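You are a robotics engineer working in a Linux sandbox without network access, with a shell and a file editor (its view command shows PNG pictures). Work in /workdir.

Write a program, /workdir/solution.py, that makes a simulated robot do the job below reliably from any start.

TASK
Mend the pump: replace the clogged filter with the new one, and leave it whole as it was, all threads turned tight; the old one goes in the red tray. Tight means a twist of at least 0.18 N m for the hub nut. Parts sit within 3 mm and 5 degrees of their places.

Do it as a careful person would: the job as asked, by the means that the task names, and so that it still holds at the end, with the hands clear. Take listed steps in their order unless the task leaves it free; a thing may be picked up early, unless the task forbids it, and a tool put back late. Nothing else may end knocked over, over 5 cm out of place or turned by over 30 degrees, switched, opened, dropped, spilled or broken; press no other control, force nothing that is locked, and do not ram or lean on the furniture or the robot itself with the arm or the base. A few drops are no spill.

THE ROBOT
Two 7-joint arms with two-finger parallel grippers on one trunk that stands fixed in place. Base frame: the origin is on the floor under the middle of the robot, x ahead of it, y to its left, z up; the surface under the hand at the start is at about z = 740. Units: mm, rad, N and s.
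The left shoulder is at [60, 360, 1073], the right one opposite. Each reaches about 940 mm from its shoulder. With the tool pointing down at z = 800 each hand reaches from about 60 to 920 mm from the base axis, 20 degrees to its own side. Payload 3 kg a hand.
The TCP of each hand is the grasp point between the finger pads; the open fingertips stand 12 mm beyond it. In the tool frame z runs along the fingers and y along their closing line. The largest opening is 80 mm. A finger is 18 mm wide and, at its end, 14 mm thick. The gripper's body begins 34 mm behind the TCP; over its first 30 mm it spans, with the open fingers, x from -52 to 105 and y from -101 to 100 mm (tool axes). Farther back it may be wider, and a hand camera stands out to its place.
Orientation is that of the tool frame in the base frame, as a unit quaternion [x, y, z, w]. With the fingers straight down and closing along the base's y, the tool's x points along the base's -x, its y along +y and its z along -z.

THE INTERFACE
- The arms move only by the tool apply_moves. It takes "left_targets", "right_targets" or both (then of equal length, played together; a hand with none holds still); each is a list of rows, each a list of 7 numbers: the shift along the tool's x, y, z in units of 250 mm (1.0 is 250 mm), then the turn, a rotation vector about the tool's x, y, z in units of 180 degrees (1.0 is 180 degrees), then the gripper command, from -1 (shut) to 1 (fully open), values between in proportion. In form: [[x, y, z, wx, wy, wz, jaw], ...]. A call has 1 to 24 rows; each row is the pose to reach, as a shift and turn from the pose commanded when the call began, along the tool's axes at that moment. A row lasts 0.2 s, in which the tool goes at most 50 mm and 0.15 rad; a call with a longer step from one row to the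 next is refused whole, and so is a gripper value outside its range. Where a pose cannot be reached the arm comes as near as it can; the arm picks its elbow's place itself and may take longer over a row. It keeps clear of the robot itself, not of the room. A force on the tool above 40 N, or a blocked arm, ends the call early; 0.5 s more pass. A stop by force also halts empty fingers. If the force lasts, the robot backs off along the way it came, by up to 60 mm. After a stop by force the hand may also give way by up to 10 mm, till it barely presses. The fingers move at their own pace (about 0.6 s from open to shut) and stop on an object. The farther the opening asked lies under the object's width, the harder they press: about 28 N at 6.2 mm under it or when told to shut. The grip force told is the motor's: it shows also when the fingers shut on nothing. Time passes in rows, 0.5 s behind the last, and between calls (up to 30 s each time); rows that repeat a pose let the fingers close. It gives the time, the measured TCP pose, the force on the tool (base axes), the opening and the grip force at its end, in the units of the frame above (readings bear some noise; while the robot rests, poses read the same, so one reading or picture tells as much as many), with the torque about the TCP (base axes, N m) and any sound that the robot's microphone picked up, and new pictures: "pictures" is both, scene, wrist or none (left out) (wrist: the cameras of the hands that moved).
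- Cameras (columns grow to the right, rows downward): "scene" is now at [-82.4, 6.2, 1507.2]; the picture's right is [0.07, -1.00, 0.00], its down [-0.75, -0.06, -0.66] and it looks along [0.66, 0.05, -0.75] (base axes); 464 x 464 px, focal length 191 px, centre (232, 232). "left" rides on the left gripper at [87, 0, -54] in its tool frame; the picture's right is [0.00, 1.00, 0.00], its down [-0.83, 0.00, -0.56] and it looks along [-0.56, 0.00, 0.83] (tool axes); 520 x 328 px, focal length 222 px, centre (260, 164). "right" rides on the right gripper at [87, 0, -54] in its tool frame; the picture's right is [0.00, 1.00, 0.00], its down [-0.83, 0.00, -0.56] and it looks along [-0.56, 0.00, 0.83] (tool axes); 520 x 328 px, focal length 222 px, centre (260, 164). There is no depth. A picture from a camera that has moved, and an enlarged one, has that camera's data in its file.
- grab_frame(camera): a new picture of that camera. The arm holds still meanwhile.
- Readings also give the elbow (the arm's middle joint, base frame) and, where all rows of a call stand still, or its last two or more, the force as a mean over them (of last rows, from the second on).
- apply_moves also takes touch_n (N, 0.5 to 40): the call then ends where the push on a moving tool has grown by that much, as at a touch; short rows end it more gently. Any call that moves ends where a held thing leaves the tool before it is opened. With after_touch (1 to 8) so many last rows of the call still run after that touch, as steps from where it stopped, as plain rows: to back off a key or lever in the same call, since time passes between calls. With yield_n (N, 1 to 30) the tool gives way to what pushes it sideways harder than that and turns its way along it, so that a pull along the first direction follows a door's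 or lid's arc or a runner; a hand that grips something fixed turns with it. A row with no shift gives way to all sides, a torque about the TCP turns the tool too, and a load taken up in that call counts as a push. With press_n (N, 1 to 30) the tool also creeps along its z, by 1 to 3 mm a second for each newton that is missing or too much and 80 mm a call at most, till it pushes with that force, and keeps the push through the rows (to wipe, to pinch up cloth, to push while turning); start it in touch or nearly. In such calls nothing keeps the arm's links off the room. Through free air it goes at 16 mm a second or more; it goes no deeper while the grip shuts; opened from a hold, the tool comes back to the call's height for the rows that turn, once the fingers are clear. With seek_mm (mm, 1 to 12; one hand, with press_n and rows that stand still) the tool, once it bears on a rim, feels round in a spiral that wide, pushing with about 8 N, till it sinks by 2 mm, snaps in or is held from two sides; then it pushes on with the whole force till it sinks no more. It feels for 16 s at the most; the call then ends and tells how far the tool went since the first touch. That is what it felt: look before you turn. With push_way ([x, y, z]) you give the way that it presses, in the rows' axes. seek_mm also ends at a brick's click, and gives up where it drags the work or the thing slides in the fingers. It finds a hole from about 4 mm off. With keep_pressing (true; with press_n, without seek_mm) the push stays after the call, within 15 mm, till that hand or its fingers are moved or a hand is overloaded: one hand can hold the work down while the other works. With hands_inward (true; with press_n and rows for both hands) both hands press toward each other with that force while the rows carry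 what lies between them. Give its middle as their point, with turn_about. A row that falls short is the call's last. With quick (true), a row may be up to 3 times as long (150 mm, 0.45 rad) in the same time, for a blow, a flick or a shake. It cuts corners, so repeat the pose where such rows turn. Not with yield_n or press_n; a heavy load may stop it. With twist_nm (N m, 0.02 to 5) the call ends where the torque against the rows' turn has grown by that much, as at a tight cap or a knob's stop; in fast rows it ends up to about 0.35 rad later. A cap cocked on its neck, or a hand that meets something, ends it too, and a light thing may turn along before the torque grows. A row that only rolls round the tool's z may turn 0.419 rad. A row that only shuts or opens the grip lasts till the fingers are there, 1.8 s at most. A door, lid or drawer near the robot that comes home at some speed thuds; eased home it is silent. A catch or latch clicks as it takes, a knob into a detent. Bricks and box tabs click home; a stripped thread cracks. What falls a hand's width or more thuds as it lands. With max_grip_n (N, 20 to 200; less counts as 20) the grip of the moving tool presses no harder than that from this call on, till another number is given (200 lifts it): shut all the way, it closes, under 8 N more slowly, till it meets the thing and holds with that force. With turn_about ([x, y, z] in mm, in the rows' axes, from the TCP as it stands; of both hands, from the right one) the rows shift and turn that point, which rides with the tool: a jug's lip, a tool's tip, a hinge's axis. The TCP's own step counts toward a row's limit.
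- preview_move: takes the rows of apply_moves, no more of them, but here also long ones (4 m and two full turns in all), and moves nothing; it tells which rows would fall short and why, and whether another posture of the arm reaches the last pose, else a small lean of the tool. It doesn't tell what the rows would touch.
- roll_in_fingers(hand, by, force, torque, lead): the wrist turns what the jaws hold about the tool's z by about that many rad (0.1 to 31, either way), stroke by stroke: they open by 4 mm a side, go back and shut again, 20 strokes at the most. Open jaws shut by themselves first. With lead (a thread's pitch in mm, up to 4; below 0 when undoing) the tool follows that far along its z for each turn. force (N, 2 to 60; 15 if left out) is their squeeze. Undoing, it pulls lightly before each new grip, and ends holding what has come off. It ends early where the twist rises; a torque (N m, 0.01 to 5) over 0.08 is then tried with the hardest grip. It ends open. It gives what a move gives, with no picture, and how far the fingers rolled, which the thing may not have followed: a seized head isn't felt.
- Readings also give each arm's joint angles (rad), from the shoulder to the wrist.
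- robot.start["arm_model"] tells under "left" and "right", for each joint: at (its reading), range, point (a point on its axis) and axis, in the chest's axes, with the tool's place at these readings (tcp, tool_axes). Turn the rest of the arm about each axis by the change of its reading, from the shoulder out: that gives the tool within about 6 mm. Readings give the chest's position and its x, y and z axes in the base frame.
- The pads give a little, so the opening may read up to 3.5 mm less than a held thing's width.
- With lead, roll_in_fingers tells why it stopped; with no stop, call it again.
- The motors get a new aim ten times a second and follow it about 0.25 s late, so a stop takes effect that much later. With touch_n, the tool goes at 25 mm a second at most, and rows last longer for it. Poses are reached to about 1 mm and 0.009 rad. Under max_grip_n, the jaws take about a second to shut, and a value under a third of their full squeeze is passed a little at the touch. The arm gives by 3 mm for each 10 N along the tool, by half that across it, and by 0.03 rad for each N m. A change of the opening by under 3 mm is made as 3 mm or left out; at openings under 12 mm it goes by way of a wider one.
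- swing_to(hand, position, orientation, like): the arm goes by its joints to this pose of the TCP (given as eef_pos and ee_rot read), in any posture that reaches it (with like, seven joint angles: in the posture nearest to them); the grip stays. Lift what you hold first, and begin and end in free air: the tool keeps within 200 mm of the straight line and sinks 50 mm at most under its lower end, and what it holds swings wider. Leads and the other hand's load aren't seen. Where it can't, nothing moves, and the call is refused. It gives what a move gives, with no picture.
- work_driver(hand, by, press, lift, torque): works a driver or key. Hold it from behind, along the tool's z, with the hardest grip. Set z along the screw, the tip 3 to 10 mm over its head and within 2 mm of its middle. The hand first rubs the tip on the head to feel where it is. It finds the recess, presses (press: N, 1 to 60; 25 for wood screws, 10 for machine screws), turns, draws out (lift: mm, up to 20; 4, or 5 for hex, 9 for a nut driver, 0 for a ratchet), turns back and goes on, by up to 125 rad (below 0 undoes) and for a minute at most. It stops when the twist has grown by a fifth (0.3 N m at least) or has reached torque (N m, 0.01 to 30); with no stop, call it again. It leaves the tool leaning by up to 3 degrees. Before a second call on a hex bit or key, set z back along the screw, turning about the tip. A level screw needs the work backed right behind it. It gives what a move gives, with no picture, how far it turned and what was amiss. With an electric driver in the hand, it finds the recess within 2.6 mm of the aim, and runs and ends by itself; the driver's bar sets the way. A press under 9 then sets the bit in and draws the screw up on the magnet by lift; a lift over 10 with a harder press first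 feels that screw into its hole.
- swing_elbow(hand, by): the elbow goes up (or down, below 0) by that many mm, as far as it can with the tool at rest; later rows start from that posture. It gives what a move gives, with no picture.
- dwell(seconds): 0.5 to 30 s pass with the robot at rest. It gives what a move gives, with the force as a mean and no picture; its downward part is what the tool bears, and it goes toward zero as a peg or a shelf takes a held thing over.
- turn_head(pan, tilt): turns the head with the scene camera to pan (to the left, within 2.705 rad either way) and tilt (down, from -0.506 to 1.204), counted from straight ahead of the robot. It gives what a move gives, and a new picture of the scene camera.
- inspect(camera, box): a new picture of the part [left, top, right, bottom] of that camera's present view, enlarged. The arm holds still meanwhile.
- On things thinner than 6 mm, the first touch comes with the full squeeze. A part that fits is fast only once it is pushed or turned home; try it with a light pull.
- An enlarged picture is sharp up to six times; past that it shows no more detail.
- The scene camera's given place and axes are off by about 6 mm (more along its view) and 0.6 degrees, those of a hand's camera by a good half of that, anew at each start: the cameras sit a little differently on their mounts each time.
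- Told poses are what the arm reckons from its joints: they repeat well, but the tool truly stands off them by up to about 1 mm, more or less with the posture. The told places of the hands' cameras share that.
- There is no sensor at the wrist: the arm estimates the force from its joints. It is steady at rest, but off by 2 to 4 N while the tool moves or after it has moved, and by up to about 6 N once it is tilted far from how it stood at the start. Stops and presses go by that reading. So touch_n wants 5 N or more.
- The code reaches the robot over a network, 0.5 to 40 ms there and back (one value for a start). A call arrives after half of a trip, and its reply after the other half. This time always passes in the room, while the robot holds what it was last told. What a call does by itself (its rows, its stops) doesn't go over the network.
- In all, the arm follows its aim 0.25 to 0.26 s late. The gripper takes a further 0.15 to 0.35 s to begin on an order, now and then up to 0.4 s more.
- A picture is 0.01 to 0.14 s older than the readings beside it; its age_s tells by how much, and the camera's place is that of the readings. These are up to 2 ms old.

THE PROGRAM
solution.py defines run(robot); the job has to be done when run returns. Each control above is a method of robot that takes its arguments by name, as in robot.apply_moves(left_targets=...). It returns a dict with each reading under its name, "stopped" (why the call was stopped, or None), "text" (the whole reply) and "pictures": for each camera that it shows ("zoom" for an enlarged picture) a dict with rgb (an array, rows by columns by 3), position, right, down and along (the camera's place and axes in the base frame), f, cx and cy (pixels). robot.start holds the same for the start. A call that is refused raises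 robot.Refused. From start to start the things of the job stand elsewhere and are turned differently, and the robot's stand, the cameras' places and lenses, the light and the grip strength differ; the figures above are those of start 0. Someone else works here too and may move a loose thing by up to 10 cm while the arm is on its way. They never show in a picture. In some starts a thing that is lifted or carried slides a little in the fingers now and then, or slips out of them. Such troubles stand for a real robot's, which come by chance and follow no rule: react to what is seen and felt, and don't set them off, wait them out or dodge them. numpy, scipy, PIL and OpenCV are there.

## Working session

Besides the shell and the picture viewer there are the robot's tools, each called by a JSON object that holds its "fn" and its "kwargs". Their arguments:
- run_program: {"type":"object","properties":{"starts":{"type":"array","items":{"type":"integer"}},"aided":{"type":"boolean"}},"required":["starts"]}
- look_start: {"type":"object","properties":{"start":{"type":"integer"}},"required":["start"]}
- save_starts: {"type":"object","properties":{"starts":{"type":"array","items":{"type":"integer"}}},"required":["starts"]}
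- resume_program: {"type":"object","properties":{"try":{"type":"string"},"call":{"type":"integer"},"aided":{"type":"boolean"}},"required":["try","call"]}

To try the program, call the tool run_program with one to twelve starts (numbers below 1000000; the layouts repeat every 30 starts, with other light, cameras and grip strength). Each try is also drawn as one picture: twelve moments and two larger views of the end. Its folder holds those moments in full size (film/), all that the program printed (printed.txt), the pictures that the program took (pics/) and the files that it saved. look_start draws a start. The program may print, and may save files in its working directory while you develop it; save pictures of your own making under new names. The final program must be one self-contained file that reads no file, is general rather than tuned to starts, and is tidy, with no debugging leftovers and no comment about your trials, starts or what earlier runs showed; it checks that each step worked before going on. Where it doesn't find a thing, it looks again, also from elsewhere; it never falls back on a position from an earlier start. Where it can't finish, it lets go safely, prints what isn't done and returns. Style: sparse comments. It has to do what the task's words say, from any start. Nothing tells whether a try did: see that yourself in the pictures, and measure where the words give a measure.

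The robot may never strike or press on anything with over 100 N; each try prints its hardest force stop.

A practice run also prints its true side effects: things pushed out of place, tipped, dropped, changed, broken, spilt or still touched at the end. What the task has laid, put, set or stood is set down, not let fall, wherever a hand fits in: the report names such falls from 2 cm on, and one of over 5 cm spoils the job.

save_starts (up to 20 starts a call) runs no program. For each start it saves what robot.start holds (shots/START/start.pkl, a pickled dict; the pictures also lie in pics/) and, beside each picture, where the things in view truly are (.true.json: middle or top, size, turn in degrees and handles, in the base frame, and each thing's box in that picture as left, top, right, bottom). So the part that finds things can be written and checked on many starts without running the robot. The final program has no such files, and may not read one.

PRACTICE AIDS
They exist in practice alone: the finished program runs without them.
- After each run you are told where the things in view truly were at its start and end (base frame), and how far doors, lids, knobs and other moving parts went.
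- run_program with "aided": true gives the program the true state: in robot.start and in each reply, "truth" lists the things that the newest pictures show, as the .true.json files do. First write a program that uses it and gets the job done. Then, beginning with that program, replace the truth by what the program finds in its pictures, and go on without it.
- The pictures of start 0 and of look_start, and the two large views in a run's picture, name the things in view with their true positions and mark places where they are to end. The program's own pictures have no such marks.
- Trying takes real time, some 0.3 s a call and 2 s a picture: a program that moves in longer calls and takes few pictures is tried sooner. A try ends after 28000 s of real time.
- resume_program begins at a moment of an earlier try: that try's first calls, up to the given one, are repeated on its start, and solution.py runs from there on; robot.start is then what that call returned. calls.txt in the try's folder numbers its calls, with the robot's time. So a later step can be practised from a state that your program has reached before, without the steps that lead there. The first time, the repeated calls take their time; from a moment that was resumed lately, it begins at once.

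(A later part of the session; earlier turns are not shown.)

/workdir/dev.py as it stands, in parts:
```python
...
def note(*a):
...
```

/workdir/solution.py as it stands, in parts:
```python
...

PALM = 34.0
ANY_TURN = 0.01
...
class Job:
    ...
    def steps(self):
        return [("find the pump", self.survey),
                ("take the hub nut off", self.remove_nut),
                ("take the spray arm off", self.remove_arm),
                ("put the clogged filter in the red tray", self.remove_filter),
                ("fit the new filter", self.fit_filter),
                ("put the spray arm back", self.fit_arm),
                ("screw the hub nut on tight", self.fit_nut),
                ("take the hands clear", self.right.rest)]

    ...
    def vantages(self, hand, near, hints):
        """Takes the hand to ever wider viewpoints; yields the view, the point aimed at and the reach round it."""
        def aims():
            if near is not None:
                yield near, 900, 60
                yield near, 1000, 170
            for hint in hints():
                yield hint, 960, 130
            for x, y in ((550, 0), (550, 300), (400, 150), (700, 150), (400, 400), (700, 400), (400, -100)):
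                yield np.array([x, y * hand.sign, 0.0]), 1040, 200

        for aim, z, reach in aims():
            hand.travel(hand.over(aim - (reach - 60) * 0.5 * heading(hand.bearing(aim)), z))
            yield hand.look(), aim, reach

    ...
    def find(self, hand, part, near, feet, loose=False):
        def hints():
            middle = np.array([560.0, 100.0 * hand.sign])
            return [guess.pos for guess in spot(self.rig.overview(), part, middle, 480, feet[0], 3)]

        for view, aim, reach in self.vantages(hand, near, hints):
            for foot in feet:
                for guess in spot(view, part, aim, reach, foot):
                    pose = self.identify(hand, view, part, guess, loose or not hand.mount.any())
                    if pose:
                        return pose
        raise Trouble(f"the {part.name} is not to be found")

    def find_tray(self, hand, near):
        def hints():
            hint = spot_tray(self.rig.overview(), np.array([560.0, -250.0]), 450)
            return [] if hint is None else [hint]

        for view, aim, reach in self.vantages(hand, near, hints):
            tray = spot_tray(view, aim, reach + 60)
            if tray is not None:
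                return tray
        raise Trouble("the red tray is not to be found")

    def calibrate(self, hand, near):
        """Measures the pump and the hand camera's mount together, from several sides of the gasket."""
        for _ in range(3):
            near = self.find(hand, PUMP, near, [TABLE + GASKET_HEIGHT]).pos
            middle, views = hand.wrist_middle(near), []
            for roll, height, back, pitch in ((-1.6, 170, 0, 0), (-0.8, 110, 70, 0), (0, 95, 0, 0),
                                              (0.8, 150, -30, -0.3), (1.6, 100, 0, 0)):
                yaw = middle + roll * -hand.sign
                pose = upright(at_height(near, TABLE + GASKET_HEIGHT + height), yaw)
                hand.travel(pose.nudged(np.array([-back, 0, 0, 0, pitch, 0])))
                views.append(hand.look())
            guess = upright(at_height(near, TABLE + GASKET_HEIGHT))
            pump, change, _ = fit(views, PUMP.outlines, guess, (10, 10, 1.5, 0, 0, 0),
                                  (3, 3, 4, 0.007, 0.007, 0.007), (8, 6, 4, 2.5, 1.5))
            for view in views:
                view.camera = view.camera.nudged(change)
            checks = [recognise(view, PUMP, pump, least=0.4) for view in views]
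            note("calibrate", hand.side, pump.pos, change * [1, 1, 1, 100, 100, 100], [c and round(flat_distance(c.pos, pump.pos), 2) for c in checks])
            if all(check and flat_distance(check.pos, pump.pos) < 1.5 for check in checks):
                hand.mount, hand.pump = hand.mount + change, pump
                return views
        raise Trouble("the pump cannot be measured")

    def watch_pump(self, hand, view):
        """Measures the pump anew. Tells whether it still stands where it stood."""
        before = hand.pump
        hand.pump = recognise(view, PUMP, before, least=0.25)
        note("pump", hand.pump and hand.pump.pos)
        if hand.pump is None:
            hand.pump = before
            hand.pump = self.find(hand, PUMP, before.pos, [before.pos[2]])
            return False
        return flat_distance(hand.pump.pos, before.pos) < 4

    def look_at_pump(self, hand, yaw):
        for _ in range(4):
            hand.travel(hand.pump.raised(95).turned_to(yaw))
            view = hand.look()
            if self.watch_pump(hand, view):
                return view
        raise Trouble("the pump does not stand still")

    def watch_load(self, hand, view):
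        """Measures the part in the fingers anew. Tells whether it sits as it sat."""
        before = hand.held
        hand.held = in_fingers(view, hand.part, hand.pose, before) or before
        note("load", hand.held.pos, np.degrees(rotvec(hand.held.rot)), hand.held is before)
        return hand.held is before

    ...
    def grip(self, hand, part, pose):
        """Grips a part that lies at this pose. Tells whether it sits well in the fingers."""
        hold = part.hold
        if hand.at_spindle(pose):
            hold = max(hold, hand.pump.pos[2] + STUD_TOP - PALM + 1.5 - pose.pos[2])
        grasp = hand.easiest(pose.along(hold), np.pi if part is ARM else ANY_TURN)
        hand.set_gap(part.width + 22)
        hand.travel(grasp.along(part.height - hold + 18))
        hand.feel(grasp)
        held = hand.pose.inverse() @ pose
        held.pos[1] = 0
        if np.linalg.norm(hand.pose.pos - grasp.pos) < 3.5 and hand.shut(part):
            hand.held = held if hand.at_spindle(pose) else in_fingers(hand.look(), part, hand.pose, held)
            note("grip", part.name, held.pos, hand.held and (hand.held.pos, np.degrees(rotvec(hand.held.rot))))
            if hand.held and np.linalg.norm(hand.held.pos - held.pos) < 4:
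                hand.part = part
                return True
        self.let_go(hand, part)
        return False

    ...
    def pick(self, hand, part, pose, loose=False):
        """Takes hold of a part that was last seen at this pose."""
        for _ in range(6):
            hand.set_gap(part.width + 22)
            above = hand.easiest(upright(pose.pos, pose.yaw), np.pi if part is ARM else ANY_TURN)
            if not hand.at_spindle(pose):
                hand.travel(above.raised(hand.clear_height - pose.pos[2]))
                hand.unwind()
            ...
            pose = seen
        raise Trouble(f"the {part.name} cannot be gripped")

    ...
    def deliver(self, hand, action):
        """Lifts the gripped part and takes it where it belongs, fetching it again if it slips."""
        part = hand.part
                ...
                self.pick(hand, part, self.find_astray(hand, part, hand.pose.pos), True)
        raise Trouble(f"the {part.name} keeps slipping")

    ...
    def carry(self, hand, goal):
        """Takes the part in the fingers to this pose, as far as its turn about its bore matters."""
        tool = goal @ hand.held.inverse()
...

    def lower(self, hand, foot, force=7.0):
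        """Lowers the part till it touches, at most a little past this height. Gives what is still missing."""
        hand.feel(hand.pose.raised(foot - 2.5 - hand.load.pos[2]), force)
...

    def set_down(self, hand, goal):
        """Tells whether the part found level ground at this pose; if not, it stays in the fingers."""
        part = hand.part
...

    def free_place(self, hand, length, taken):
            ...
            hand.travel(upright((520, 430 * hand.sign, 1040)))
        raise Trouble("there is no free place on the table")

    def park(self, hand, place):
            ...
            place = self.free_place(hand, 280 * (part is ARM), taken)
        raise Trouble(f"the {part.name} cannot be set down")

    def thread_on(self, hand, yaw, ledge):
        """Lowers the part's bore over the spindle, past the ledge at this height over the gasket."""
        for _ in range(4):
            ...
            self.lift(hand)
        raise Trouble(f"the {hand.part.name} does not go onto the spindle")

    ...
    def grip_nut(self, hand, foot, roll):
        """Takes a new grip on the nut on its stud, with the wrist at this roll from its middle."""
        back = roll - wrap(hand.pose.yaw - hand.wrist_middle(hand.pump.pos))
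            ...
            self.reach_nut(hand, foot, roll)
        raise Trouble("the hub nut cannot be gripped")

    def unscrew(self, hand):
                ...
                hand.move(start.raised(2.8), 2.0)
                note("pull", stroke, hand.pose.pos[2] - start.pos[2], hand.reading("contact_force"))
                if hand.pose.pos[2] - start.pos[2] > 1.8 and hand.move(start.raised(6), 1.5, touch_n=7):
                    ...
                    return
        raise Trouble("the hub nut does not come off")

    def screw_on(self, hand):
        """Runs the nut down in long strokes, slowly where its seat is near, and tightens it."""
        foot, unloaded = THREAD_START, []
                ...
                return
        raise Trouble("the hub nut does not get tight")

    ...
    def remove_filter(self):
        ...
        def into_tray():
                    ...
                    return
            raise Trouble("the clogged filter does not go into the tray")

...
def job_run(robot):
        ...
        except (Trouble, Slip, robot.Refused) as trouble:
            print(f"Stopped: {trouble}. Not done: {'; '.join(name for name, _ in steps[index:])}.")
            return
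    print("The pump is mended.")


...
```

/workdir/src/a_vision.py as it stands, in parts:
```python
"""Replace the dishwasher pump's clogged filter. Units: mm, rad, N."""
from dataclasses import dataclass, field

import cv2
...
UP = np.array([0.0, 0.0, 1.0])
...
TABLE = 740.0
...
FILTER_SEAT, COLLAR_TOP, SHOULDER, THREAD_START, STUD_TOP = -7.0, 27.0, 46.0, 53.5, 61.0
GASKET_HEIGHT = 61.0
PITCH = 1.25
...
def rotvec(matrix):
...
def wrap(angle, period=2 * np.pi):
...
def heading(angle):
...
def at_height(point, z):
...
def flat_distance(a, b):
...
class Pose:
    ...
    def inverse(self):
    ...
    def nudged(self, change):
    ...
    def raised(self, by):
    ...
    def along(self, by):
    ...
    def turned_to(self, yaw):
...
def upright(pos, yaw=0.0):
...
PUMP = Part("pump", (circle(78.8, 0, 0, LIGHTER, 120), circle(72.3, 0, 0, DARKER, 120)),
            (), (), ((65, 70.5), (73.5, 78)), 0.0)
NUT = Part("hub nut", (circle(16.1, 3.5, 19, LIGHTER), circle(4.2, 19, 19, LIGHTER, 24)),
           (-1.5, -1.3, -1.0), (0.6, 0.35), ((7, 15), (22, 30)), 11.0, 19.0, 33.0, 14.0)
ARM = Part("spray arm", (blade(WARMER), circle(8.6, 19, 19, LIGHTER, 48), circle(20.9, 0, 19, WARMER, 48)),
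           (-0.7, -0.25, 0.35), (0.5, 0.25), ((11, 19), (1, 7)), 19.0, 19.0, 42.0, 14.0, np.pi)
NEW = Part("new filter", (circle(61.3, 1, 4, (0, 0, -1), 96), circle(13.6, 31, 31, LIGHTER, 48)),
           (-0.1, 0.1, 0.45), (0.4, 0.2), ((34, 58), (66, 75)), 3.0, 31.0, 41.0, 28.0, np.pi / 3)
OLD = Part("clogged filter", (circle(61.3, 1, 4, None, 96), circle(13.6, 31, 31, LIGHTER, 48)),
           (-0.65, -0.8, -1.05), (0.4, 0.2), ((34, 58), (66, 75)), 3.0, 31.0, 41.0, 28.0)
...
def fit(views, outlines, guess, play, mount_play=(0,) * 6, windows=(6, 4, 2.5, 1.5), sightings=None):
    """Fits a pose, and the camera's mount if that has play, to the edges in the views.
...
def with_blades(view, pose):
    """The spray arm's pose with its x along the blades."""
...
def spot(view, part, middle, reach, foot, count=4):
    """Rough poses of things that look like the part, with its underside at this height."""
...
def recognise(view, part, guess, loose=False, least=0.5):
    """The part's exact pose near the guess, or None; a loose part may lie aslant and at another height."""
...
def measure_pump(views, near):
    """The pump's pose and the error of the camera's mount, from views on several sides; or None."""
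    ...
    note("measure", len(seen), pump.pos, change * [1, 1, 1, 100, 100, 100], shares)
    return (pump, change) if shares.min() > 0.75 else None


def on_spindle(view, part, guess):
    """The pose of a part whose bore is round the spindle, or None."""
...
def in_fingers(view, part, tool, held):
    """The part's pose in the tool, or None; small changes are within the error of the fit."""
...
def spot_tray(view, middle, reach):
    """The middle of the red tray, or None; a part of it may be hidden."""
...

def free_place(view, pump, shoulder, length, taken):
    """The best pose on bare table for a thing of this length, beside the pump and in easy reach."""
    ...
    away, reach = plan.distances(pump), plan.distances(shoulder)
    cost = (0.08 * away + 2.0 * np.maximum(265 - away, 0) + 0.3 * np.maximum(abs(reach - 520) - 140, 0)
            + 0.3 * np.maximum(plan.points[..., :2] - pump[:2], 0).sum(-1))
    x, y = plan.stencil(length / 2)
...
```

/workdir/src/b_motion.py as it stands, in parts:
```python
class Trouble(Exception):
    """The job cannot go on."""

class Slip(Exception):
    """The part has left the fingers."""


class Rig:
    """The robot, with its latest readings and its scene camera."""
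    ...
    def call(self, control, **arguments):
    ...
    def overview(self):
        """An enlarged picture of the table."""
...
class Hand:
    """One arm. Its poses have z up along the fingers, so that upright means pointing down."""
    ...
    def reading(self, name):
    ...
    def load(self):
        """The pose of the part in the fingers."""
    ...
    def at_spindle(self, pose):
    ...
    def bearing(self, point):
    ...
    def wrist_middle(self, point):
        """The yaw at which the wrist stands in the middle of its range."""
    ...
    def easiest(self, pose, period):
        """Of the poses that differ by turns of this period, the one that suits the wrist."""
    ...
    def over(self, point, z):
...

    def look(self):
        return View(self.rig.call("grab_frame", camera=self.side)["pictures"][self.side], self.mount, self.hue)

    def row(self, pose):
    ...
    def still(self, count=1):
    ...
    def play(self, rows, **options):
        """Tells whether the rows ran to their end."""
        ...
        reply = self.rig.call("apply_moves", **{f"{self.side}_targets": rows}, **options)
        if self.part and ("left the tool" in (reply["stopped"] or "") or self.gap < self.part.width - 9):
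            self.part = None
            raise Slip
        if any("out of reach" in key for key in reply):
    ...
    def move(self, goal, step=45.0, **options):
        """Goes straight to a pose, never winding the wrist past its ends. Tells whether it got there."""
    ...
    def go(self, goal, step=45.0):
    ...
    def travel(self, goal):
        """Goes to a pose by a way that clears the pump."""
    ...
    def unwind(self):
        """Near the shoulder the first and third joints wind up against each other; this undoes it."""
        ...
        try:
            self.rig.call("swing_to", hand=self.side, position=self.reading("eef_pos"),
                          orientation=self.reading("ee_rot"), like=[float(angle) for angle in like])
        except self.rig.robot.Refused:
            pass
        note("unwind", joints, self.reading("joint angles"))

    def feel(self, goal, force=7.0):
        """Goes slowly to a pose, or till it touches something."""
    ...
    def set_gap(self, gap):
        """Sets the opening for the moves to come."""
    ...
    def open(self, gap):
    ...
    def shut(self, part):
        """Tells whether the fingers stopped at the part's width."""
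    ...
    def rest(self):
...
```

View /tmp/a.png

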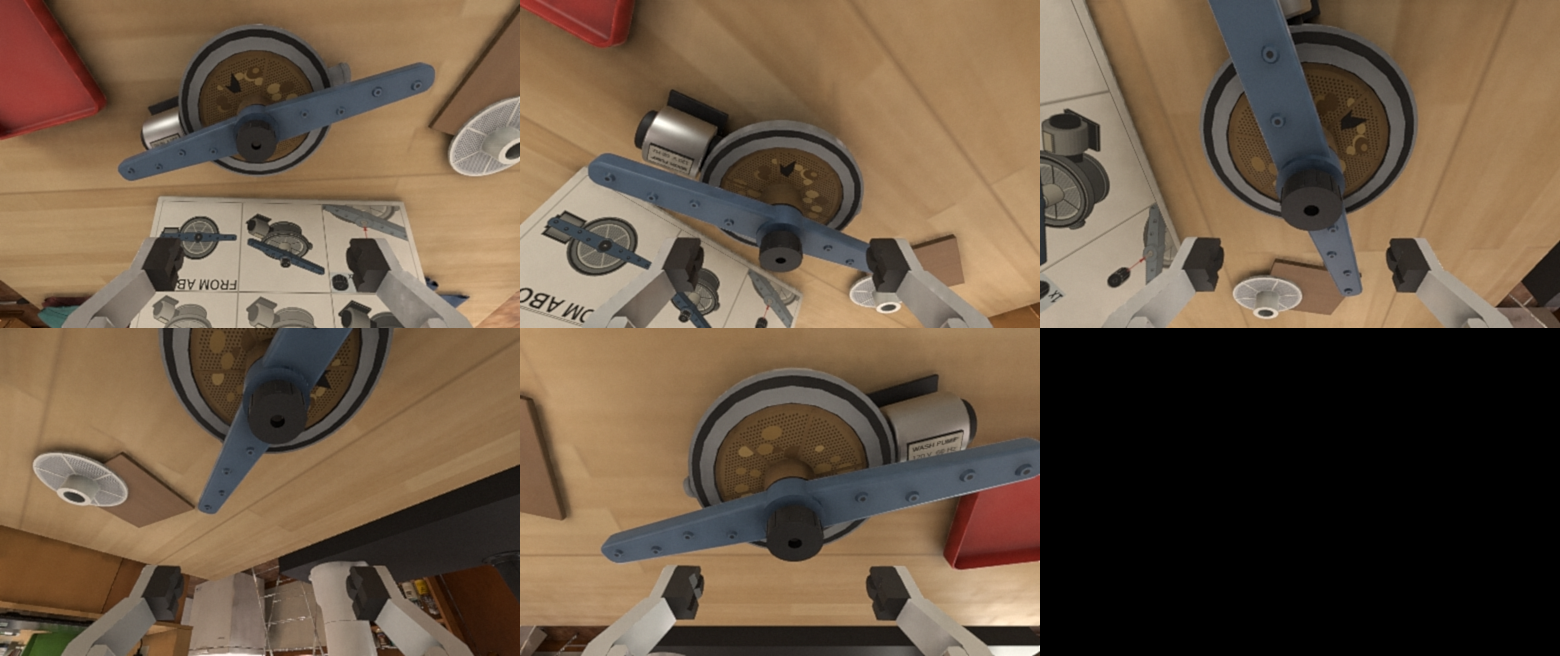

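```bash
cd /workdir; for r in 016_start3 016_start2; do sed 's/ stops so far.*//' runs/$r/log.txt | grep -B12 -A8 "# pressed" | cut -c1-200; echo; done; sed 's/ stops so far.*//' runs/016_start3/log.txt | grep -A14 "# grip clogged" | cut -c1-170
```

```text
  TRUE F[581,18,836] y57 t0 f820
  # threaded [581.79  19.23 821.53]
148 213.7 fit_filter>onto_spindle l 8 {'touch_n': 30} [581.9, 19.3, 834.1] q3,7 0.283 -0.393 F [-2.6, 1.7, 8.7] Tz 0.26 g 40.3 
  TRUE F[582,18,821] y57 t0 f805
149 214.6 fit_filter>onto_spindle l 2 {'touch_n': 30} [582.2, 19.3, 832.1] q3,7 0.281 -0.393 F [-2.3, 2.0, 8.5] Tz 0.23 g 40.3 
  TRUE F[582,18,818] y57 t0 f802
  # pushed [582.02  19.88 804.03]
150 216.1 fit_filter>onto_spindle>open l 1  [582.1, 19.3, 832.1] q3,7 0.281 -0.393 F [-0.6, 0.3, 2.4] Tz 0.23 g 53.2 
151 217.0 fit_filter>go l 2  [580.7, 19.0, 849.1] q3,7 0.295 -0.403 F [-1.1, -0.5, -0.2] Tz -0.01 g 53.2 
152 218.1 fit_filter>open l 1  [580.8, 19.0, 848.7] q3,7 0.293 -0.403 F [-1.7, -0.5, -0.6] Tz -0.03 g 31.2 
153 219.8 fit_filter l 12 {'press_n': 28} [582.6, 19.0, 837.6] q3,7 0.286 -0.4 F [-1.2, 0.6, 3.1] Tz 0.28 g 31.2 stopped in row 7 (left hand): the force on the tool passed i
  TRUE F[582,18,809] y57 t0 f794
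  # pressed [ 1.37 -0.27 36.03]
154 220.8 fit_filter>go l 2  [582.0, 19.1, 867.3] q3,7 0.305 -0.414 F [-1.0, -1.5, 0.2] Tz 0.18 g 31.2 
  TRUE F[582,18,810] y57 t0 f794
155 222.2 look_at_pump>travel>go l 2  [581.2, 18.8, 896.7] q3,7 0.321 -0.426 F [-1.0, -1.8, -0.1] Tz 0.12 g 80.2 
156 grab_frame left fit_filter>look_at_pump>look
  # pump [581.25  19.05 801.57]
  # spindle new filter [581.38  18.93 794.86] [0.97]
  # seated (array([ 0.13, -0.12, -6.71]), np.float64(0.24967568060052855), np.float64(0.3018182913305274))
157 224.9 rest>travel>go l 11  [479.7, 400.2, 1040.4] q3,7 0.024 -0.103 F [0.2, -1.4, 1.0] Tz 0.11 g 80.2 

  TRUE F[476,22,840] y14 t0 f824
  # threaded [476.26  22.58 824.71]
154 228.9 fit_filter>onto_spindle l 9 {'touch_n': 30} [476.0, 21.6, 834.6] q3,7 0.253 -0.34 F [-1.7, 0.0, 8.2] Tz -0.05 g 40.8 
  TRUE F[476,22,822] y14 t0 f807
155 230.0 fit_filter>onto_spindle l 3 {'touch_n': 30} [476.0, 21.7, 830.3] q3,7 0.251 -0.337 F [-3.1, -0.9, 9.2] Tz 0.12 g 40.8 
  TRUE F[476,22,818] y14 t0 f803
  # pushed [475.89  22.02 802.61]
156 232.0 fit_filter>onto_spindle>open l 1  [476.0, 21.7, 830.3] q3,7 0.251 -0.337 F [-0.9, -2.3, 1.0] Tz 0.13 g 53.0 
157 232.9 fit_filter>go l 2  [475.9, 23.0, 847.0] q3,7 0.265 -0.353 F [0.3, -1.2, -2.0] Tz -0.08 g 53.0 
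158 233.8 fit_filter>open l 1  [475.9, 22.9, 846.9] q3,7 0.265 -0.353 F [0.3, -1.1, -1.9] Tz -0.07 g 30.9 
159 236.7 fit_filter l 12 {'press_n': 28} [476.4, 22.8, 837.0] q3,7 0.26 -0.347 F [-9.1, 5.6, 28.6] Tz 0.15 g 30.9 
  TRUE F[476,21,809] y14 t0 f794
  # pressed [ 0.75  0.28 36.27]
160 237.6 fit_filter>go l 2  [475.9, 23.0, 855.1] q3,7 0.274 -0.36 F [-0.9, -2.1, 0.0] Tz -0.07 g 30.9 
  TRUE F[476,21,810] y14 t0 f794
161 239.1 look_at_pump>travel>go l 2  [476.0, 22.2, 895.8] q3,7 0.304 -0.394 F [-0.6, -0.2, -0.2] Tz -0.19 g 79.9 
162 grab_frame left fit_filter>look_at_pump>look
  # pump [475.51  22.4  800.73]
  # spindle new filter [475.62  22.27 793.82] [0.9]
  # seated (array([ 0.11, -0.13, -6.91]), np.float64(0.2890477364565854), np.float64(0.46569602541908894))
163 241.7 rest>travel>go l 10  [480.2, 400.9, 1039.8] q3,7 -0.037 -0.084 F [0.6, -1.4, 0.8] Tz -0.1 g 79.9 

  # grip clogged filter [  0.11   0.   -35.17] (array([  0.11,   0.  , -35.17]), array([  0.11,  -0.04, -17.27]))
104 161.2 remove_filter>lift>go r 15  [580.8, 18.0, 909.9] q3,7 0.014 -0.298 F [-1.2, -1.9, -1.6] Tz 0.06 g 38.4 
  TRUE O[581,18,889] y-60 t0 f873
105 163.6 vantages>travel>go r 9  [585.1, -306.2, 912.1] q3,7 -0.241 -0.038 F [-0.8, -0.8, -0.5] Tz 0.13 g 38.4 
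  TRUE O[586,-306,891] y-108 t0 f875
106 164.5 vantages>travel>go r 2  [586.5, -305.7, 900.3] q3,7 -0.232 -0.07 F [-1.1, 0.6, -1.3] Tz 0.02 g 38.4 
  TRUE O[587,-306,879] y-107 t1 f863
107 grab_frame right find_tray>vantages>look
108 165.5 carry>travel>go r 2  [586.6, -305.8, 911.8] q3,7 -0.236 -0.061 F [-1.0, 0.1, -2.3] Tz 0.04 g 38.4 
  TRUE O[587,-306,891] y-107 t1 f875
109 166.8 carry>travel>go r 4  [590.3, -302.8, 912.6] q3,7 -0.202 -0.33 F [-1.8, -1.4, 0.6] Tz 0.03 g 38.4 
  TRUE O[591,-303,892] y-90 t0 f876
110 168.1 carry>travel>go r 4  [591.0, -304.7, 809.0] q3,7 -0.187 -0.422 F [-2.1, -0.2, -2.7] Tz 0.12 g 38.4 
  TRUE O[592,-305,788] y-90 t0 f772
111 grab_frame right into_tray>set_down>look
```

```bash
cd /workdir; python3 - <<'E'
s=open('src/a_vision.py').read()
s=s.replace("shares.min() > 0.75 else None","shares.min() > 0.6 else None")
s=s.replace('''    cost = (0.08 * away + 2.0 * np.maximum(265 - away, 0) + 0.3 * np.maximum(abs(reach - 520) - 140, 0)
            + 0.3 * np.maximum(plan.points[..., :2] - pump[:2], 0).sum(-1))''','''    cost = (0.08 * away + 2.0 * np.maximum(265 - away, 0) + 0.3 * np.maximum(abs(reach - 520) - 140, 0)
            + np.maximum(340 - reach, 0) + 0.3 * np.maximum(plan.points[..., :2] - pump[:2], 0).sum(-1))''')
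s=s.replace('from dataclasses import dataclass, field\n','from contextlib import suppress\nfrom dataclasses import dataclass, field\n')
open('src/a_vision.py','w').write(s)

s=open('src/b_motion.py').read()
s=s.replace('''class Slip(Exception):
    """The part has left the fingers."""''','''class Slip(Trouble):
    """The part has left the fingers."""''')
s=s.replace('''or self.gap < self.part.width - 9):
            self.part = None
            raise Slip''','''or self.gap < 12):
            name, self.part = self.part.name, None
            raise Slip(f"the {name} has slipped")''')
s=s.replace('''    def look(self):''','''    def viewpoint(self, aim, z, back):
        """A pose to look at this point from: within reach, and short of what stands behind the pump."""
        way = heading(self.bearing(aim))
        limit = self.pump.pos[0] + 60 if self.pump else 620
        back = max(back, flat_distance(aim, self.shoulder) - 750, (aim[0] - limit) / max(way[0], 0.3))
        return self.over(aim - back * way, z)

    def look(self):''')
s=s.replace('''        try:
            self.rig.call("swing_to", hand=self.side, position=self.reading("eef_pos"),
                          orientation=self.reading("ee_rot"), like=[float(angle) for angle in like])
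        except self.rig.robot.Refused:
            pass
''','''        with suppress(self.rig.robot.Refused):
            self.rig.call("swing_to", hand=self.side, position=self.reading("eef_pos"),
                          orientation=self.reading("ee_rot"), like=[float(angle) for angle in like])
''')
open('src/b_motion.py','w').write(s)
E
cat > src/c_job.py <<'E'


PALM = 34.0
ANY_TURN = 0.01
TIGHT = 0.18
STROKE = 4.8
LEAD = PITCH * STROKE / (2 * np.pi)


class Job:
    def __init__(self, robot):
        self.rig = Rig(robot)
        self.left, self.right = Hand(self.rig, "left"), Hand(self.rig, "right")
        self.places = {}
        self.blades = None

    def steps(self):
        return [("find the pump", self.survey),
                ("take the hub nut off", self.remove_nut),
                ("take the spray arm off", self.remove_arm),
                ("put the clogged filter in the red tray", self.remove_filter),
                ("fit the new filter", self.fit_filter),
                ("put the spray arm back", self.fit_arm),
                ("screw the hub nut on tight", self.fit_nut),
                ("take the hands clear", self.right.rest)]

    # Looking

    def vantages(self, hand, near, hints):
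        """Takes the hand to ever wider viewpoints; yields the view, the point aimed at and the reach round it."""
        def aims():
            if near is not None:
                yield near, 900, 60
                yield near, 1000, 170
            for hint in hints():
                yield hint, 960, 130
            for x, y in ((550, 0), (550, 300), (400, 150), (700, 150), (400, 400), (700, 400), (400, -100)):
                yield np.array([x, y * hand.sign, 0.0]), 1020, 200

        for aim, z, reach in aims():
            hand.travel(hand.viewpoint(aim, max(z, hand.clear_height), (reach - 60) / 2))
            yield hand.look(), aim, reach

    def identify(self, hand, view, part, guess, loose):
        if part is not PUMP and hand.at_spindle(guess):
            pose = on_spindle(view, part, upright(at_height(hand.pump.pos, guess.pos[2])))
            if pose:
                return pose
        return recognise(view, part, guess, loose)

    def find(self, hand, part, near, feet, loose):
        def hints():
            middle = np.array([480.0, 100.0 * hand.sign])
            return [guess.pos for guess in spot(self.rig.overview(), part, middle, 480, feet[0], 3)]

        for view, aim, reach in self.vantages(hand, near, hints):
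            for foot in feet:
                for guess in spot(view, part, aim, reach, foot):
                    pose = self.identify(hand, view, part, guess, loose)
                    if pose:
                        return pose
        raise Trouble(f"the {part.name} is not to be found")

    def find_astray(self, hand, part, near):
        hand.set_gap(80)
        return self.find(hand, part, near, TABLE + np.arange(3.0, 130.0, 14.0), True)

    def find_tray(self, hand, near):
        def hints():
            hint = spot_tray(self.rig.overview(), np.array([560.0, -250.0]), 450)
            return [] if hint is None else [hint]

        for view, aim, reach in self.vantages(hand, near, hints):
            tray = spot_tray(view, aim, reach + 60)
            if tray is not None:
                return tray
        raise Trouble("the red tray is not to be found")

    def calibrate(self, hand, near):
        """Measures the pump and the hand camera's mount together. Gives the views that it took."""
        for _ in range(3):
            near = self.find(hand, PUMP, near, [TABLE + GASKET_HEIGHT], True).pos
            middle, views = hand.wrist_middle(near), []
            for roll, height, ahead, pitch in ((-1.6, 170, 0, 0), (-0.8, 110, -70, 0), (0, 95, 0, 0),
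                                               (0.8, 150, 20, 0.3), (1.6, 100, 0, 0)):
                pose = upright(at_height(near, TABLE + GASKET_HEIGHT + height), middle - roll * hand.sign)
                hand.travel(pose.nudged(np.array([ahead, 0, 0, 0, pitch, 0])))
                views.append(hand.look())
            measured = measure_pump(views, near)
            if measured:
                hand.pump, hand.mount = measured
                for view in views:
                    view.camera = view.camera.nudged(hand.mount)
                return views
        raise Trouble("the pump cannot be measured")

    def watch_pump(self, hand, view):
        """Measures the pump anew. Tells whether it still stands where it stood."""
        before = hand.pump
        seen = recognise(view, PUMP, before, least=0.25)
        note("pump", seen and seen.pos)
        hand.pump = seen or self.find(hand, PUMP, before.pos, [before.pos[2]], False)
        return seen is not None and flat_distance(seen.pos, before.pos) < 4

    def look_at_pump(self, hand, yaw):
        for _ in range(4):
            hand.travel(hand.pump.raised(95).turned_to(yaw))
            view = hand.look()
            if self.watch_pump(hand, view):
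                return view
        raise Trouble("the pump does not stand still")

    def watch_load(self, hand, view):
        """Measures the part in the fingers anew. Tells whether it sits as it sat."""
        before = hand.held
        seen = in_fingers(view, hand.part, hand.pose, before)
        note("load", seen and (seen.pos, np.degrees(rotvec(seen.rot)), seen is before))
        hand.held = seen or before
        return hand.held is before

    def seated(self, hand, part, foot):
        """Looks, from several sides if need be, whether the part is down at this height over the gasket."""
        hand.set_gap(80)
        for roll in (0.0, 0.9, -0.9):
            view = self.look_at_pump(hand, hand.bearing(hand.pump.pos) + roll)
            seen = on_spindle(view, part, hand.pump.raised(foot))
            note("SEATED", part.name, seen and (seen.pos - hand.pump.raised(foot).pos, np.degrees([seen.tilt, wrap(seen.yaw - self.blades, part.period or ANY_TURN)])))
            if seen and np.linalg.norm(seen.pos - hand.pump.raised(foot).pos) < 2.2:
                return True
        return False

    def in_tray(self, hand, near):
        """Looks where the clogged filter lies. Gives its pose, and whether it lies flat in the tray."""
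        view = hand.look()
        tray = spot_tray(view, near.pos, 100)
        old = recognise(view, OLD, near, True) or self.find_astray(hand, OLD, near.pos)
        if tray is None:
            tray = self.find_tray(hand, near.pos)
        note("IN TRAY", old.pos - tray, np.degrees(old.tilt))
        return old, flat_distance(old.pos, tray) < 30 and old.pos[2] < TABLE + 14

    # Handling

    def grip(self, hand, part, pose):
        """Grips a part that lies at this pose. Tells whether it sits well in the fingers."""
        hold = part.hold
        if hand.at_spindle(pose):
            hold = max(hold, hand.pump.pos[2] + STUD_TOP - PALM + 1.5 - pose.pos[2])
        grasp = hand.easiest(pose.along(hold), np.pi if part is ARM else ANY_TURN)
        hand.set_gap(part.width + 22)
        hand.travel(grasp.along(part.height - hold + 18))
        hand.feel(grasp)
        held = hand.pose.inverse() @ pose
        held.pos[1] = 0
        if np.linalg.norm(hand.pose.pos - grasp.pos) < 3.5 and hand.shut(part):
            hand.held = held if hand.at_spindle(pose) else in_fingers(hand.look(), part, hand.pose, held)
            note("grip", part.name, held.pos, hand.held and (hand.held.pos, np.degrees(rotvec(hand.held.rot))))
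            if hand.held and np.linalg.norm(hand.held.pos - held.pos) < 4:
                hand.part = part
                return True
        self.let_go(hand, part)
        return False

    def let_go(self, hand, part):
        hand.open(part.width + 16)
        hand.go(hand.pose.along(45))

    def pick(self, hand, part, pose, loose=False):
        """Takes hold of a part that was last seen at this pose."""
        for _ in range(6):
            hand.set_gap(part.width + 22)
            above = hand.easiest(upright(pose.pos, pose.yaw), np.pi if part is ARM else ANY_TURN)
            if not hand.at_spindle(pose):
                hand.travel(above.raised(hand.clear_height - pose.pos[2]))
                hand.unwind()
            hand.travel(above.raised(part.height + 50))
            seen = self.identify(hand, hand.look(), part, pose, loose)
            note("pick", part.name, pose.pos, seen and (seen.pos, np.degrees([seen.tilt, seen.yaw])))
            if seen is None:
                pose, loose = self.find_astray(hand, part, pose.pos), True
                continue
            if part is ARM:
                seen = seen.turned_to(pose.yaw + wrap(seen.yaw - pose.yaw, np.pi))
            if flat_distance(seen.pos, pose.pos) < 10 and self.grip(hand, part, seen):
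                return
            pose = seen
        raise Trouble(f"the {part.name} cannot be gripped")

    def pick_off_pump(self, hand, part, foot, yaw):
        self.look_at_pump(hand, hand.easiest(hand.pump.turned_to(yaw), np.pi).yaw)
        if not self.grip(hand, part, hand.pump.raised(foot).turned_to(yaw)):
            self.look_at_pump(hand, hand.pose.yaw)
            self.pick(hand, part, hand.pump.raised(foot).turned_to(yaw))

    def deliver(self, hand, action):
        """Lifts the gripped part and takes it where it belongs, fetching it again if it slips."""
        part = hand.part
        for _ in range(5):
            try:
                self.lift(hand)
                return action()
            except Slip:
                note("SLIP", part.name, hand.pose.pos)
                self.pick(hand, part, self.find_astray(hand, part, hand.pose.pos), True)
        raise Trouble(f"the {part.name} keeps slipping")

    def lift(self, hand):
        if hand.at_spindle(hand.load):
            hand.go(hand.pose.raised(max(hand.pump.pos[2] + STUD_TOP + 12 - hand.load.pos[2], 5)), 6.0)
        else:
            hand.go(hand.pose.raised(20), 8.0)

    def carry(self, hand, goal):
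        """Takes the part in the fingers to this pose, as far as its turn about its bore matters."""
        tool = goal @ hand.held.inverse()
        if hand.part is not ARM:
            period = hand.part.period or ANY_TURN
            tool = goal.turned_to(goal.yaw + hand.easiest(tool, period).yaw - tool.yaw) @ hand.held.inverse()
        hand.travel(tool)

    def lower(self, hand, foot):
        """Lowers the part till it touches, at most a little past this height. Gives what is still missing."""
        hand.feel(hand.pose.raised(foot - 2.5 - hand.load.pos[2]))
        return hand.load.pos[2] - foot

    def set_down(self, hand, goal):
        """Tells whether the part found level ground at this pose; if not, it stays in the fingers."""
        part = hand.part
        self.carry(hand, goal.raised(30))
        if not self.watch_load(hand, hand.look()):
            self.carry(hand, goal.raised(30))
        if self.lower(hand, goal.pos[2]) > 5:
            hand.go(hand.pose.raised(30))
            return False
        self.places[part] = hand.load
        self.let_go(hand, part)
        return True

    def free_place(self, hand, taken):
        """A place on the table for the part in the fingers; the nut leaves the best one to the spray arm."""
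        taken = taken + [pose.pos for part, pose in self.places.items() if part is not hand.part]
        for _ in range(2):
            view = self.rig.overview()
            place = bare_place(view, hand.pump.pos, hand.shoulder, 280, taken)
            if hand.part is not ARM:
                kept = [place.pos + k * heading(place.yaw) for k in range(-140, 141, 35)] if place else []
                place = bare_place(view, hand.pump.pos, hand.shoulder, 0, taken + kept)
            if place:
                return place
            hand.travel(upright((520, 430 * hand.sign, 1040)))
        raise Trouble("there is no free place on the table")

    def park(self, hand, place):
        part, taken = hand.part, []
        for _ in range(3):
            if part is ARM:
                place = hand.easiest(place @ hand.held.inverse(), np.pi) @ hand.held
            if self.set_down(hand, place):
                if not recognise(hand.look(), part, self.places[part]):
                    note("PARKED NOT SEEN")
                    self.places[part] = self.find_astray(hand, part, place.pos)
                hand.unwind()
                return
            taken.append(place.pos)
            place = self.free_place(hand, taken)
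        raise Trouble(f"the {part.name} cannot be set down")

    def discard(self, hand, tray):
        for _ in range(4):
            tray, before = self.find_tray(hand, tray), tray
            if flat_distance(tray, before) < 25 and self.set_down(hand, upright(tray).raised(4)):
                return
        raise Trouble("the clogged filter does not go into the tray")

    def thread_on(self, hand, yaw, ledge):
        """Lowers the part's bore over the spindle, past the ledge at this height over the gasket."""
        for _ in range(4):
            self.carry(hand, hand.pump.raised(STUD_TOP + 14).turned_to(yaw))
            view = hand.look()
            self.watch_load(hand, view)
            if not self.watch_pump(hand, view):
                continue
            self.carry(hand, hand.pump.raised(STUD_TOP + 6).turned_to(yaw))
            foot = hand.pump.pos[2] + ledge - 5
            if self.lower(hand, foot) > 3:
                note("SEEK", hand.load.pos)
                hand.play(hand.still(3), press_n=9, seek_mm=3)
            note("threaded", hand.load.pos)
            if hand.load.pos[2] - foot < 3:
                return
            self.lift(hand)
        raise Trouble(f"the {hand.part.name} does not go onto the spindle")

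    def push_filter_on(self, hand):
        """The palm would meet the stud before the filter is home, so the fingertips push it the last bit."""
        self.thread_on(hand, self.blades, COLLAR_TOP)
        hand.feel(hand.pose.raised(hand.pump.pos[2] + STUD_TOP - PALM + 3 - hand.pose.pos[2]), 30)
        above = upright(at_height(hand.pump.pos, hand.load.pos[2] + NEW.height + 18), hand.pose.yaw)
        hand.open(NEW.width + 12)
        hand.go(above)
        hand.open(31)
        home = hand.pump.raised(FILTER_SEAT + NEW.height + FINGERTIP).turned_to(above.yaw)
        hand.feel(home.raised(-2), 18)
        for _ in range(3):
            hand.play(hand.still(8), press_n=28)
            note("pressed", hand.pose.pos - home.pos)
            if hand.pose.pos[2] - home.pos[2] < 1.5:
                break
        hand.go(hand.pose.raised(30))

    def lay_arm_on(self, hand):
        tool = hand.easiest(hand.pump.turned_to(self.blades) @ hand.held.inverse(), np.pi)
        self.thread_on(hand, tool.yaw + hand.held.yaw, SHOULDER)
        self.lower(hand, hand.pump.pos[2] + COLLAR_TOP)
        self.let_go(hand, ARM)

    def mount(self, hand, part, pose, foot, action):
        """Puts a part on the spindle, and again if it is not seen at its seat."""
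        for attempt in range(3):
            self.pick(hand, part, pose, part is NEW or attempt > 0)
            self.deliver(hand, lambda: action(hand))
            if self.seated(hand, part, foot):
                return
            pose = self.find_astray(hand, part, hand.pump.pos)
        raise Trouble(f"the {part.name} does not come to its seat")

    # The nut

    def at_nut(self, hand, foot, roll):
        return hand.pump.raised(foot + NUT.hold).turned_to(hand.wrist_middle(hand.pump.pos) + roll)

    def reach_nut(self, hand, foot, roll):
        hand.set_gap(NUT.width + 16)
        self.look_at_pump(hand, self.at_nut(hand, foot, roll).yaw)
        hand.go(self.at_nut(hand, foot + 22, roll))
        hand.feel(self.at_nut(hand, foot, roll))

    def grip_nut(self, hand, foot, roll):
        """Takes a new grip on the nut on its stud, with the wrist at this roll from its middle."""
        back = roll - wrap(hand.pose.yaw - hand.wrist_middle(hand.pump.pos))
        if abs(back) > 0.15:
            hand.open(NUT.width + 13)
            hand.roll(back)
        for _ in range(3):
            hand.play([hand.row(self.at_nut(hand, foot, roll))])
            if hand.shut(NUT):
                return
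            self.let_go(hand, NUT)
            self.reach_nut(hand, foot, roll)
        raise Trouble("the hub nut cannot be gripped")

    def unscrew(self, hand):
        """Undoes the nut till it follows a light pull, and ends holding it."""
        foot = SHOULDER
        self.reach_nut(hand, foot, -STROKE / 2)
        for stroke in range(14):
            self.grip_nut(hand, foot, -STROKE / 2)
            hand.roll(STROKE, LEAD)
            foot = min(foot + LEAD, THREAD_START)
            if stroke >= 6:
                start = hand.pose
                hand.move(start.raised(2.8), 2.0)
                note("pull", stroke, hand.pose.pos[2] - start.pos[2], hand.reading("contact_force"))
                if hand.pose.pos[2] - start.pos[2] > 1.1 and hand.move(start.raised(6), 1.5, touch_n=7):
                    hand.part, hand.held = NUT, upright(-NUT.hold * UP)
                    return
        raise Trouble("the hub nut does not come off")

    def screw_on(self, hand):
        """Runs the nut down in long strokes, slowly where its seat is near, and tightens it."""
        foot, unloaded = THREAD_START, []
        for _ in range(16):
            self.grip_nut(hand, foot, STROKE / 2)
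            unloaded.append(hand.twist)
            if foot - SHOULDER > LEAD:
                free = hand.roll(-STROKE, -LEAD, twist_nm=0.35)
            else:
                free = all(hand.roll(-STROKE / 2, 0, 0.13, twist_nm=0.25) for _ in range(2))
            foot = max(foot - LEAD, SHOULDER)
            if free:
                unloaded.append(hand.twist)
            elif self.tighten(hand, foot, np.median(unloaded)):
                return
        raise Trouble("the hub nut does not get tight")

    def tighten(self, hand, foot, unloaded):
        """Turns on in small steps to about twice the twist that counts as tight.

        The reading drifts, so the twist must also be felt to fall away when the fingers open.
        """
        self.grip_nut(hand, foot, 0.7)
        twists = [0.0] * 4
        for step in range(36):
            hand.roll(-0.04)
            twists.append(hand.twist - unloaded)
            note("twist", step, round(twists[-1], 2), round(unloaded, 2), hand.gap)
            if np.mean(twists[-4:]) > 1.8 * TIGHT or np.mean(twists[-2:]) > 2.5 * TIGHT:
                loaded = hand.twist
                hand.open(NUT.width + 13)
                note("TIGHT", np.array(twists[-4:]), round(loaded - hand.twist, 2))
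                if loaded - hand.twist > 1.3 * TIGHT:
                    return True
                hand.shut(NUT)
                twists = [0.0] * 4
            elif step >= 15 and np.mean(np.sort(twists)[-3:]) < 1.2 * TIGHT:
                break
        return False

    # The steps

    def survey(self):
        self.left.rest()
        self.right.rest()
        views = self.calibrate(self.right, None)
        seat = with_blades(views[0], self.right.pump.raised(COLLAR_TOP))
        self.blades = fit(views, ARM.outlines[:1], seat, (0, 0, 0, 0, 0, 0.1))[0].yaw
        note("blades", np.degrees(self.blades))

    def remove_nut(self):
        hand = self.right
        self.unscrew(hand)
        place = self.free_place(hand, [])
        self.deliver(hand, lambda: self.park(hand, place))

    def remove_arm(self):
        hand = self.right
        self.pick_off_pump(hand, ARM, COLLAR_TOP, self.blades)
        place = self.free_place(hand, [])
        self.deliver(hand, lambda: self.park(hand, place))

    def remove_filter(self):
        hand = self.right
        tray = self.find_tray(hand, None)
        hand.unwind()
        self.pick_off_pump(hand, OLD, FILTER_SEAT, hand.bearing(hand.pump.pos))
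        for _ in range(3):
            self.deliver(hand, lambda: self.discard(hand, tray))
            old, inside = self.in_tray(hand, self.places[OLD])
            if inside:
                hand.rest()
                hand.unwind()
                return
            self.pick(hand, OLD, old, True)
        raise Trouble("the clogged filter does not stay in the tray")

    def fit_filter(self):
        hand = self.left
        hand.pump = self.right.pump
        self.calibrate(hand, hand.pump.pos)
        self.mount(hand, NEW, self.find(hand, NEW, None, [TABLE + 8], True), FILTER_SEAT, self.push_filter_on)
        hand.rest()

    def fit_arm(self):
        self.mount(self.right, ARM, self.places[ARM], COLLAR_TOP, self.lay_arm_on)

    def fit_nut(self):
        hand = self.right
        for attempt in range(3):
            if attempt:
                self.remove_nut()
            self.pick(hand, NUT, self.places[NUT])
            self.deliver(hand, lambda: self.thread_on(hand, 0, STUD_TOP))
            hand.open(NUT.width + 13)
            self.screw_on(hand)
            self.let_go(hand, NUT)
            if self.seated(hand, NUT, SHOULDER):
                return
        raise Trouble("the hub nut does not come to its seat")

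    def give_up(self):
        """Sets down what the hands hold, and takes them clear."""
        troubles = (Trouble, self.rig.robot.Refused)
        for hand in (self.left, self.right):
            with suppress(*troubles):
                if hand.part:
                    self.lift(hand)
                    self.park(hand, self.free_place(hand, []))
            with suppress(*troubles):
                if hand.part:
                    self.lower(hand, TABLE)
            with suppress(*troubles):
                hand.open(hand.gap + 16)
                hand.rest()


def run(robot):
    job = Job(robot)
    steps = job.steps()
    for index, (_, step) in enumerate(steps):
        try:
            step()
        except (Trouble, robot.Refused) as trouble:
            job.give_up()
            print(f"Stopped: {trouble}. Not done: {'; '.join(name for name, _ in steps[index:])}.")
            return
    print("The pump is mended.")
E
sed -i 's/^def free_place(view/def bare_place(view/' src/a_vision.py; sed -i 's/^PALM = 34.0/PALM, FINGERTIP = 34.0, 12.0/' src/c_job.py; python3 build.py && python3 -m pyflakes solution.py; grep -n "nut missing\|threaded" runs/016_start[23]/log.txt runs/014_start0/log.txt | cut -c1-120
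```

```text
runs/016_start2/log.txt:231:  # threaded [476.26  22.58 824.71]
runs/016_start2/log.txt:290:  # threaded [475.77  21.61 840.82]
runs/016_start2/log.txt:326:  # threaded [475.71  20.96 856.1 ]
runs/016_start2/log.txt:328:  # nut missing 0.12025594514682325
runs/016_start3/log.txt:220:  # threaded [581.79  19.23 821.53]
runs/016_start3/log.txt:263:  # threaded [580.73  17.84 840.23]
runs/016_start3/log.txt:300:  # threaded [580.51  17.92 856.31]
runs/016_start3/log.txt:303:  # nut missing -0.1266685716518623
runs/014_start0/log.txt:293:  # threaded [595.91  35.55 821.06]
runs/014_start0/log.txt:336:  # threaded [594.81  35.83 840.9 ]
runs/014_start0/log.txt:369:  # threaded [594.06  34.7  855.64]
runs/014_start0/log.txt:371:  # nut missing 0.11384502933628937
python3.13: No module named pyflakes
```

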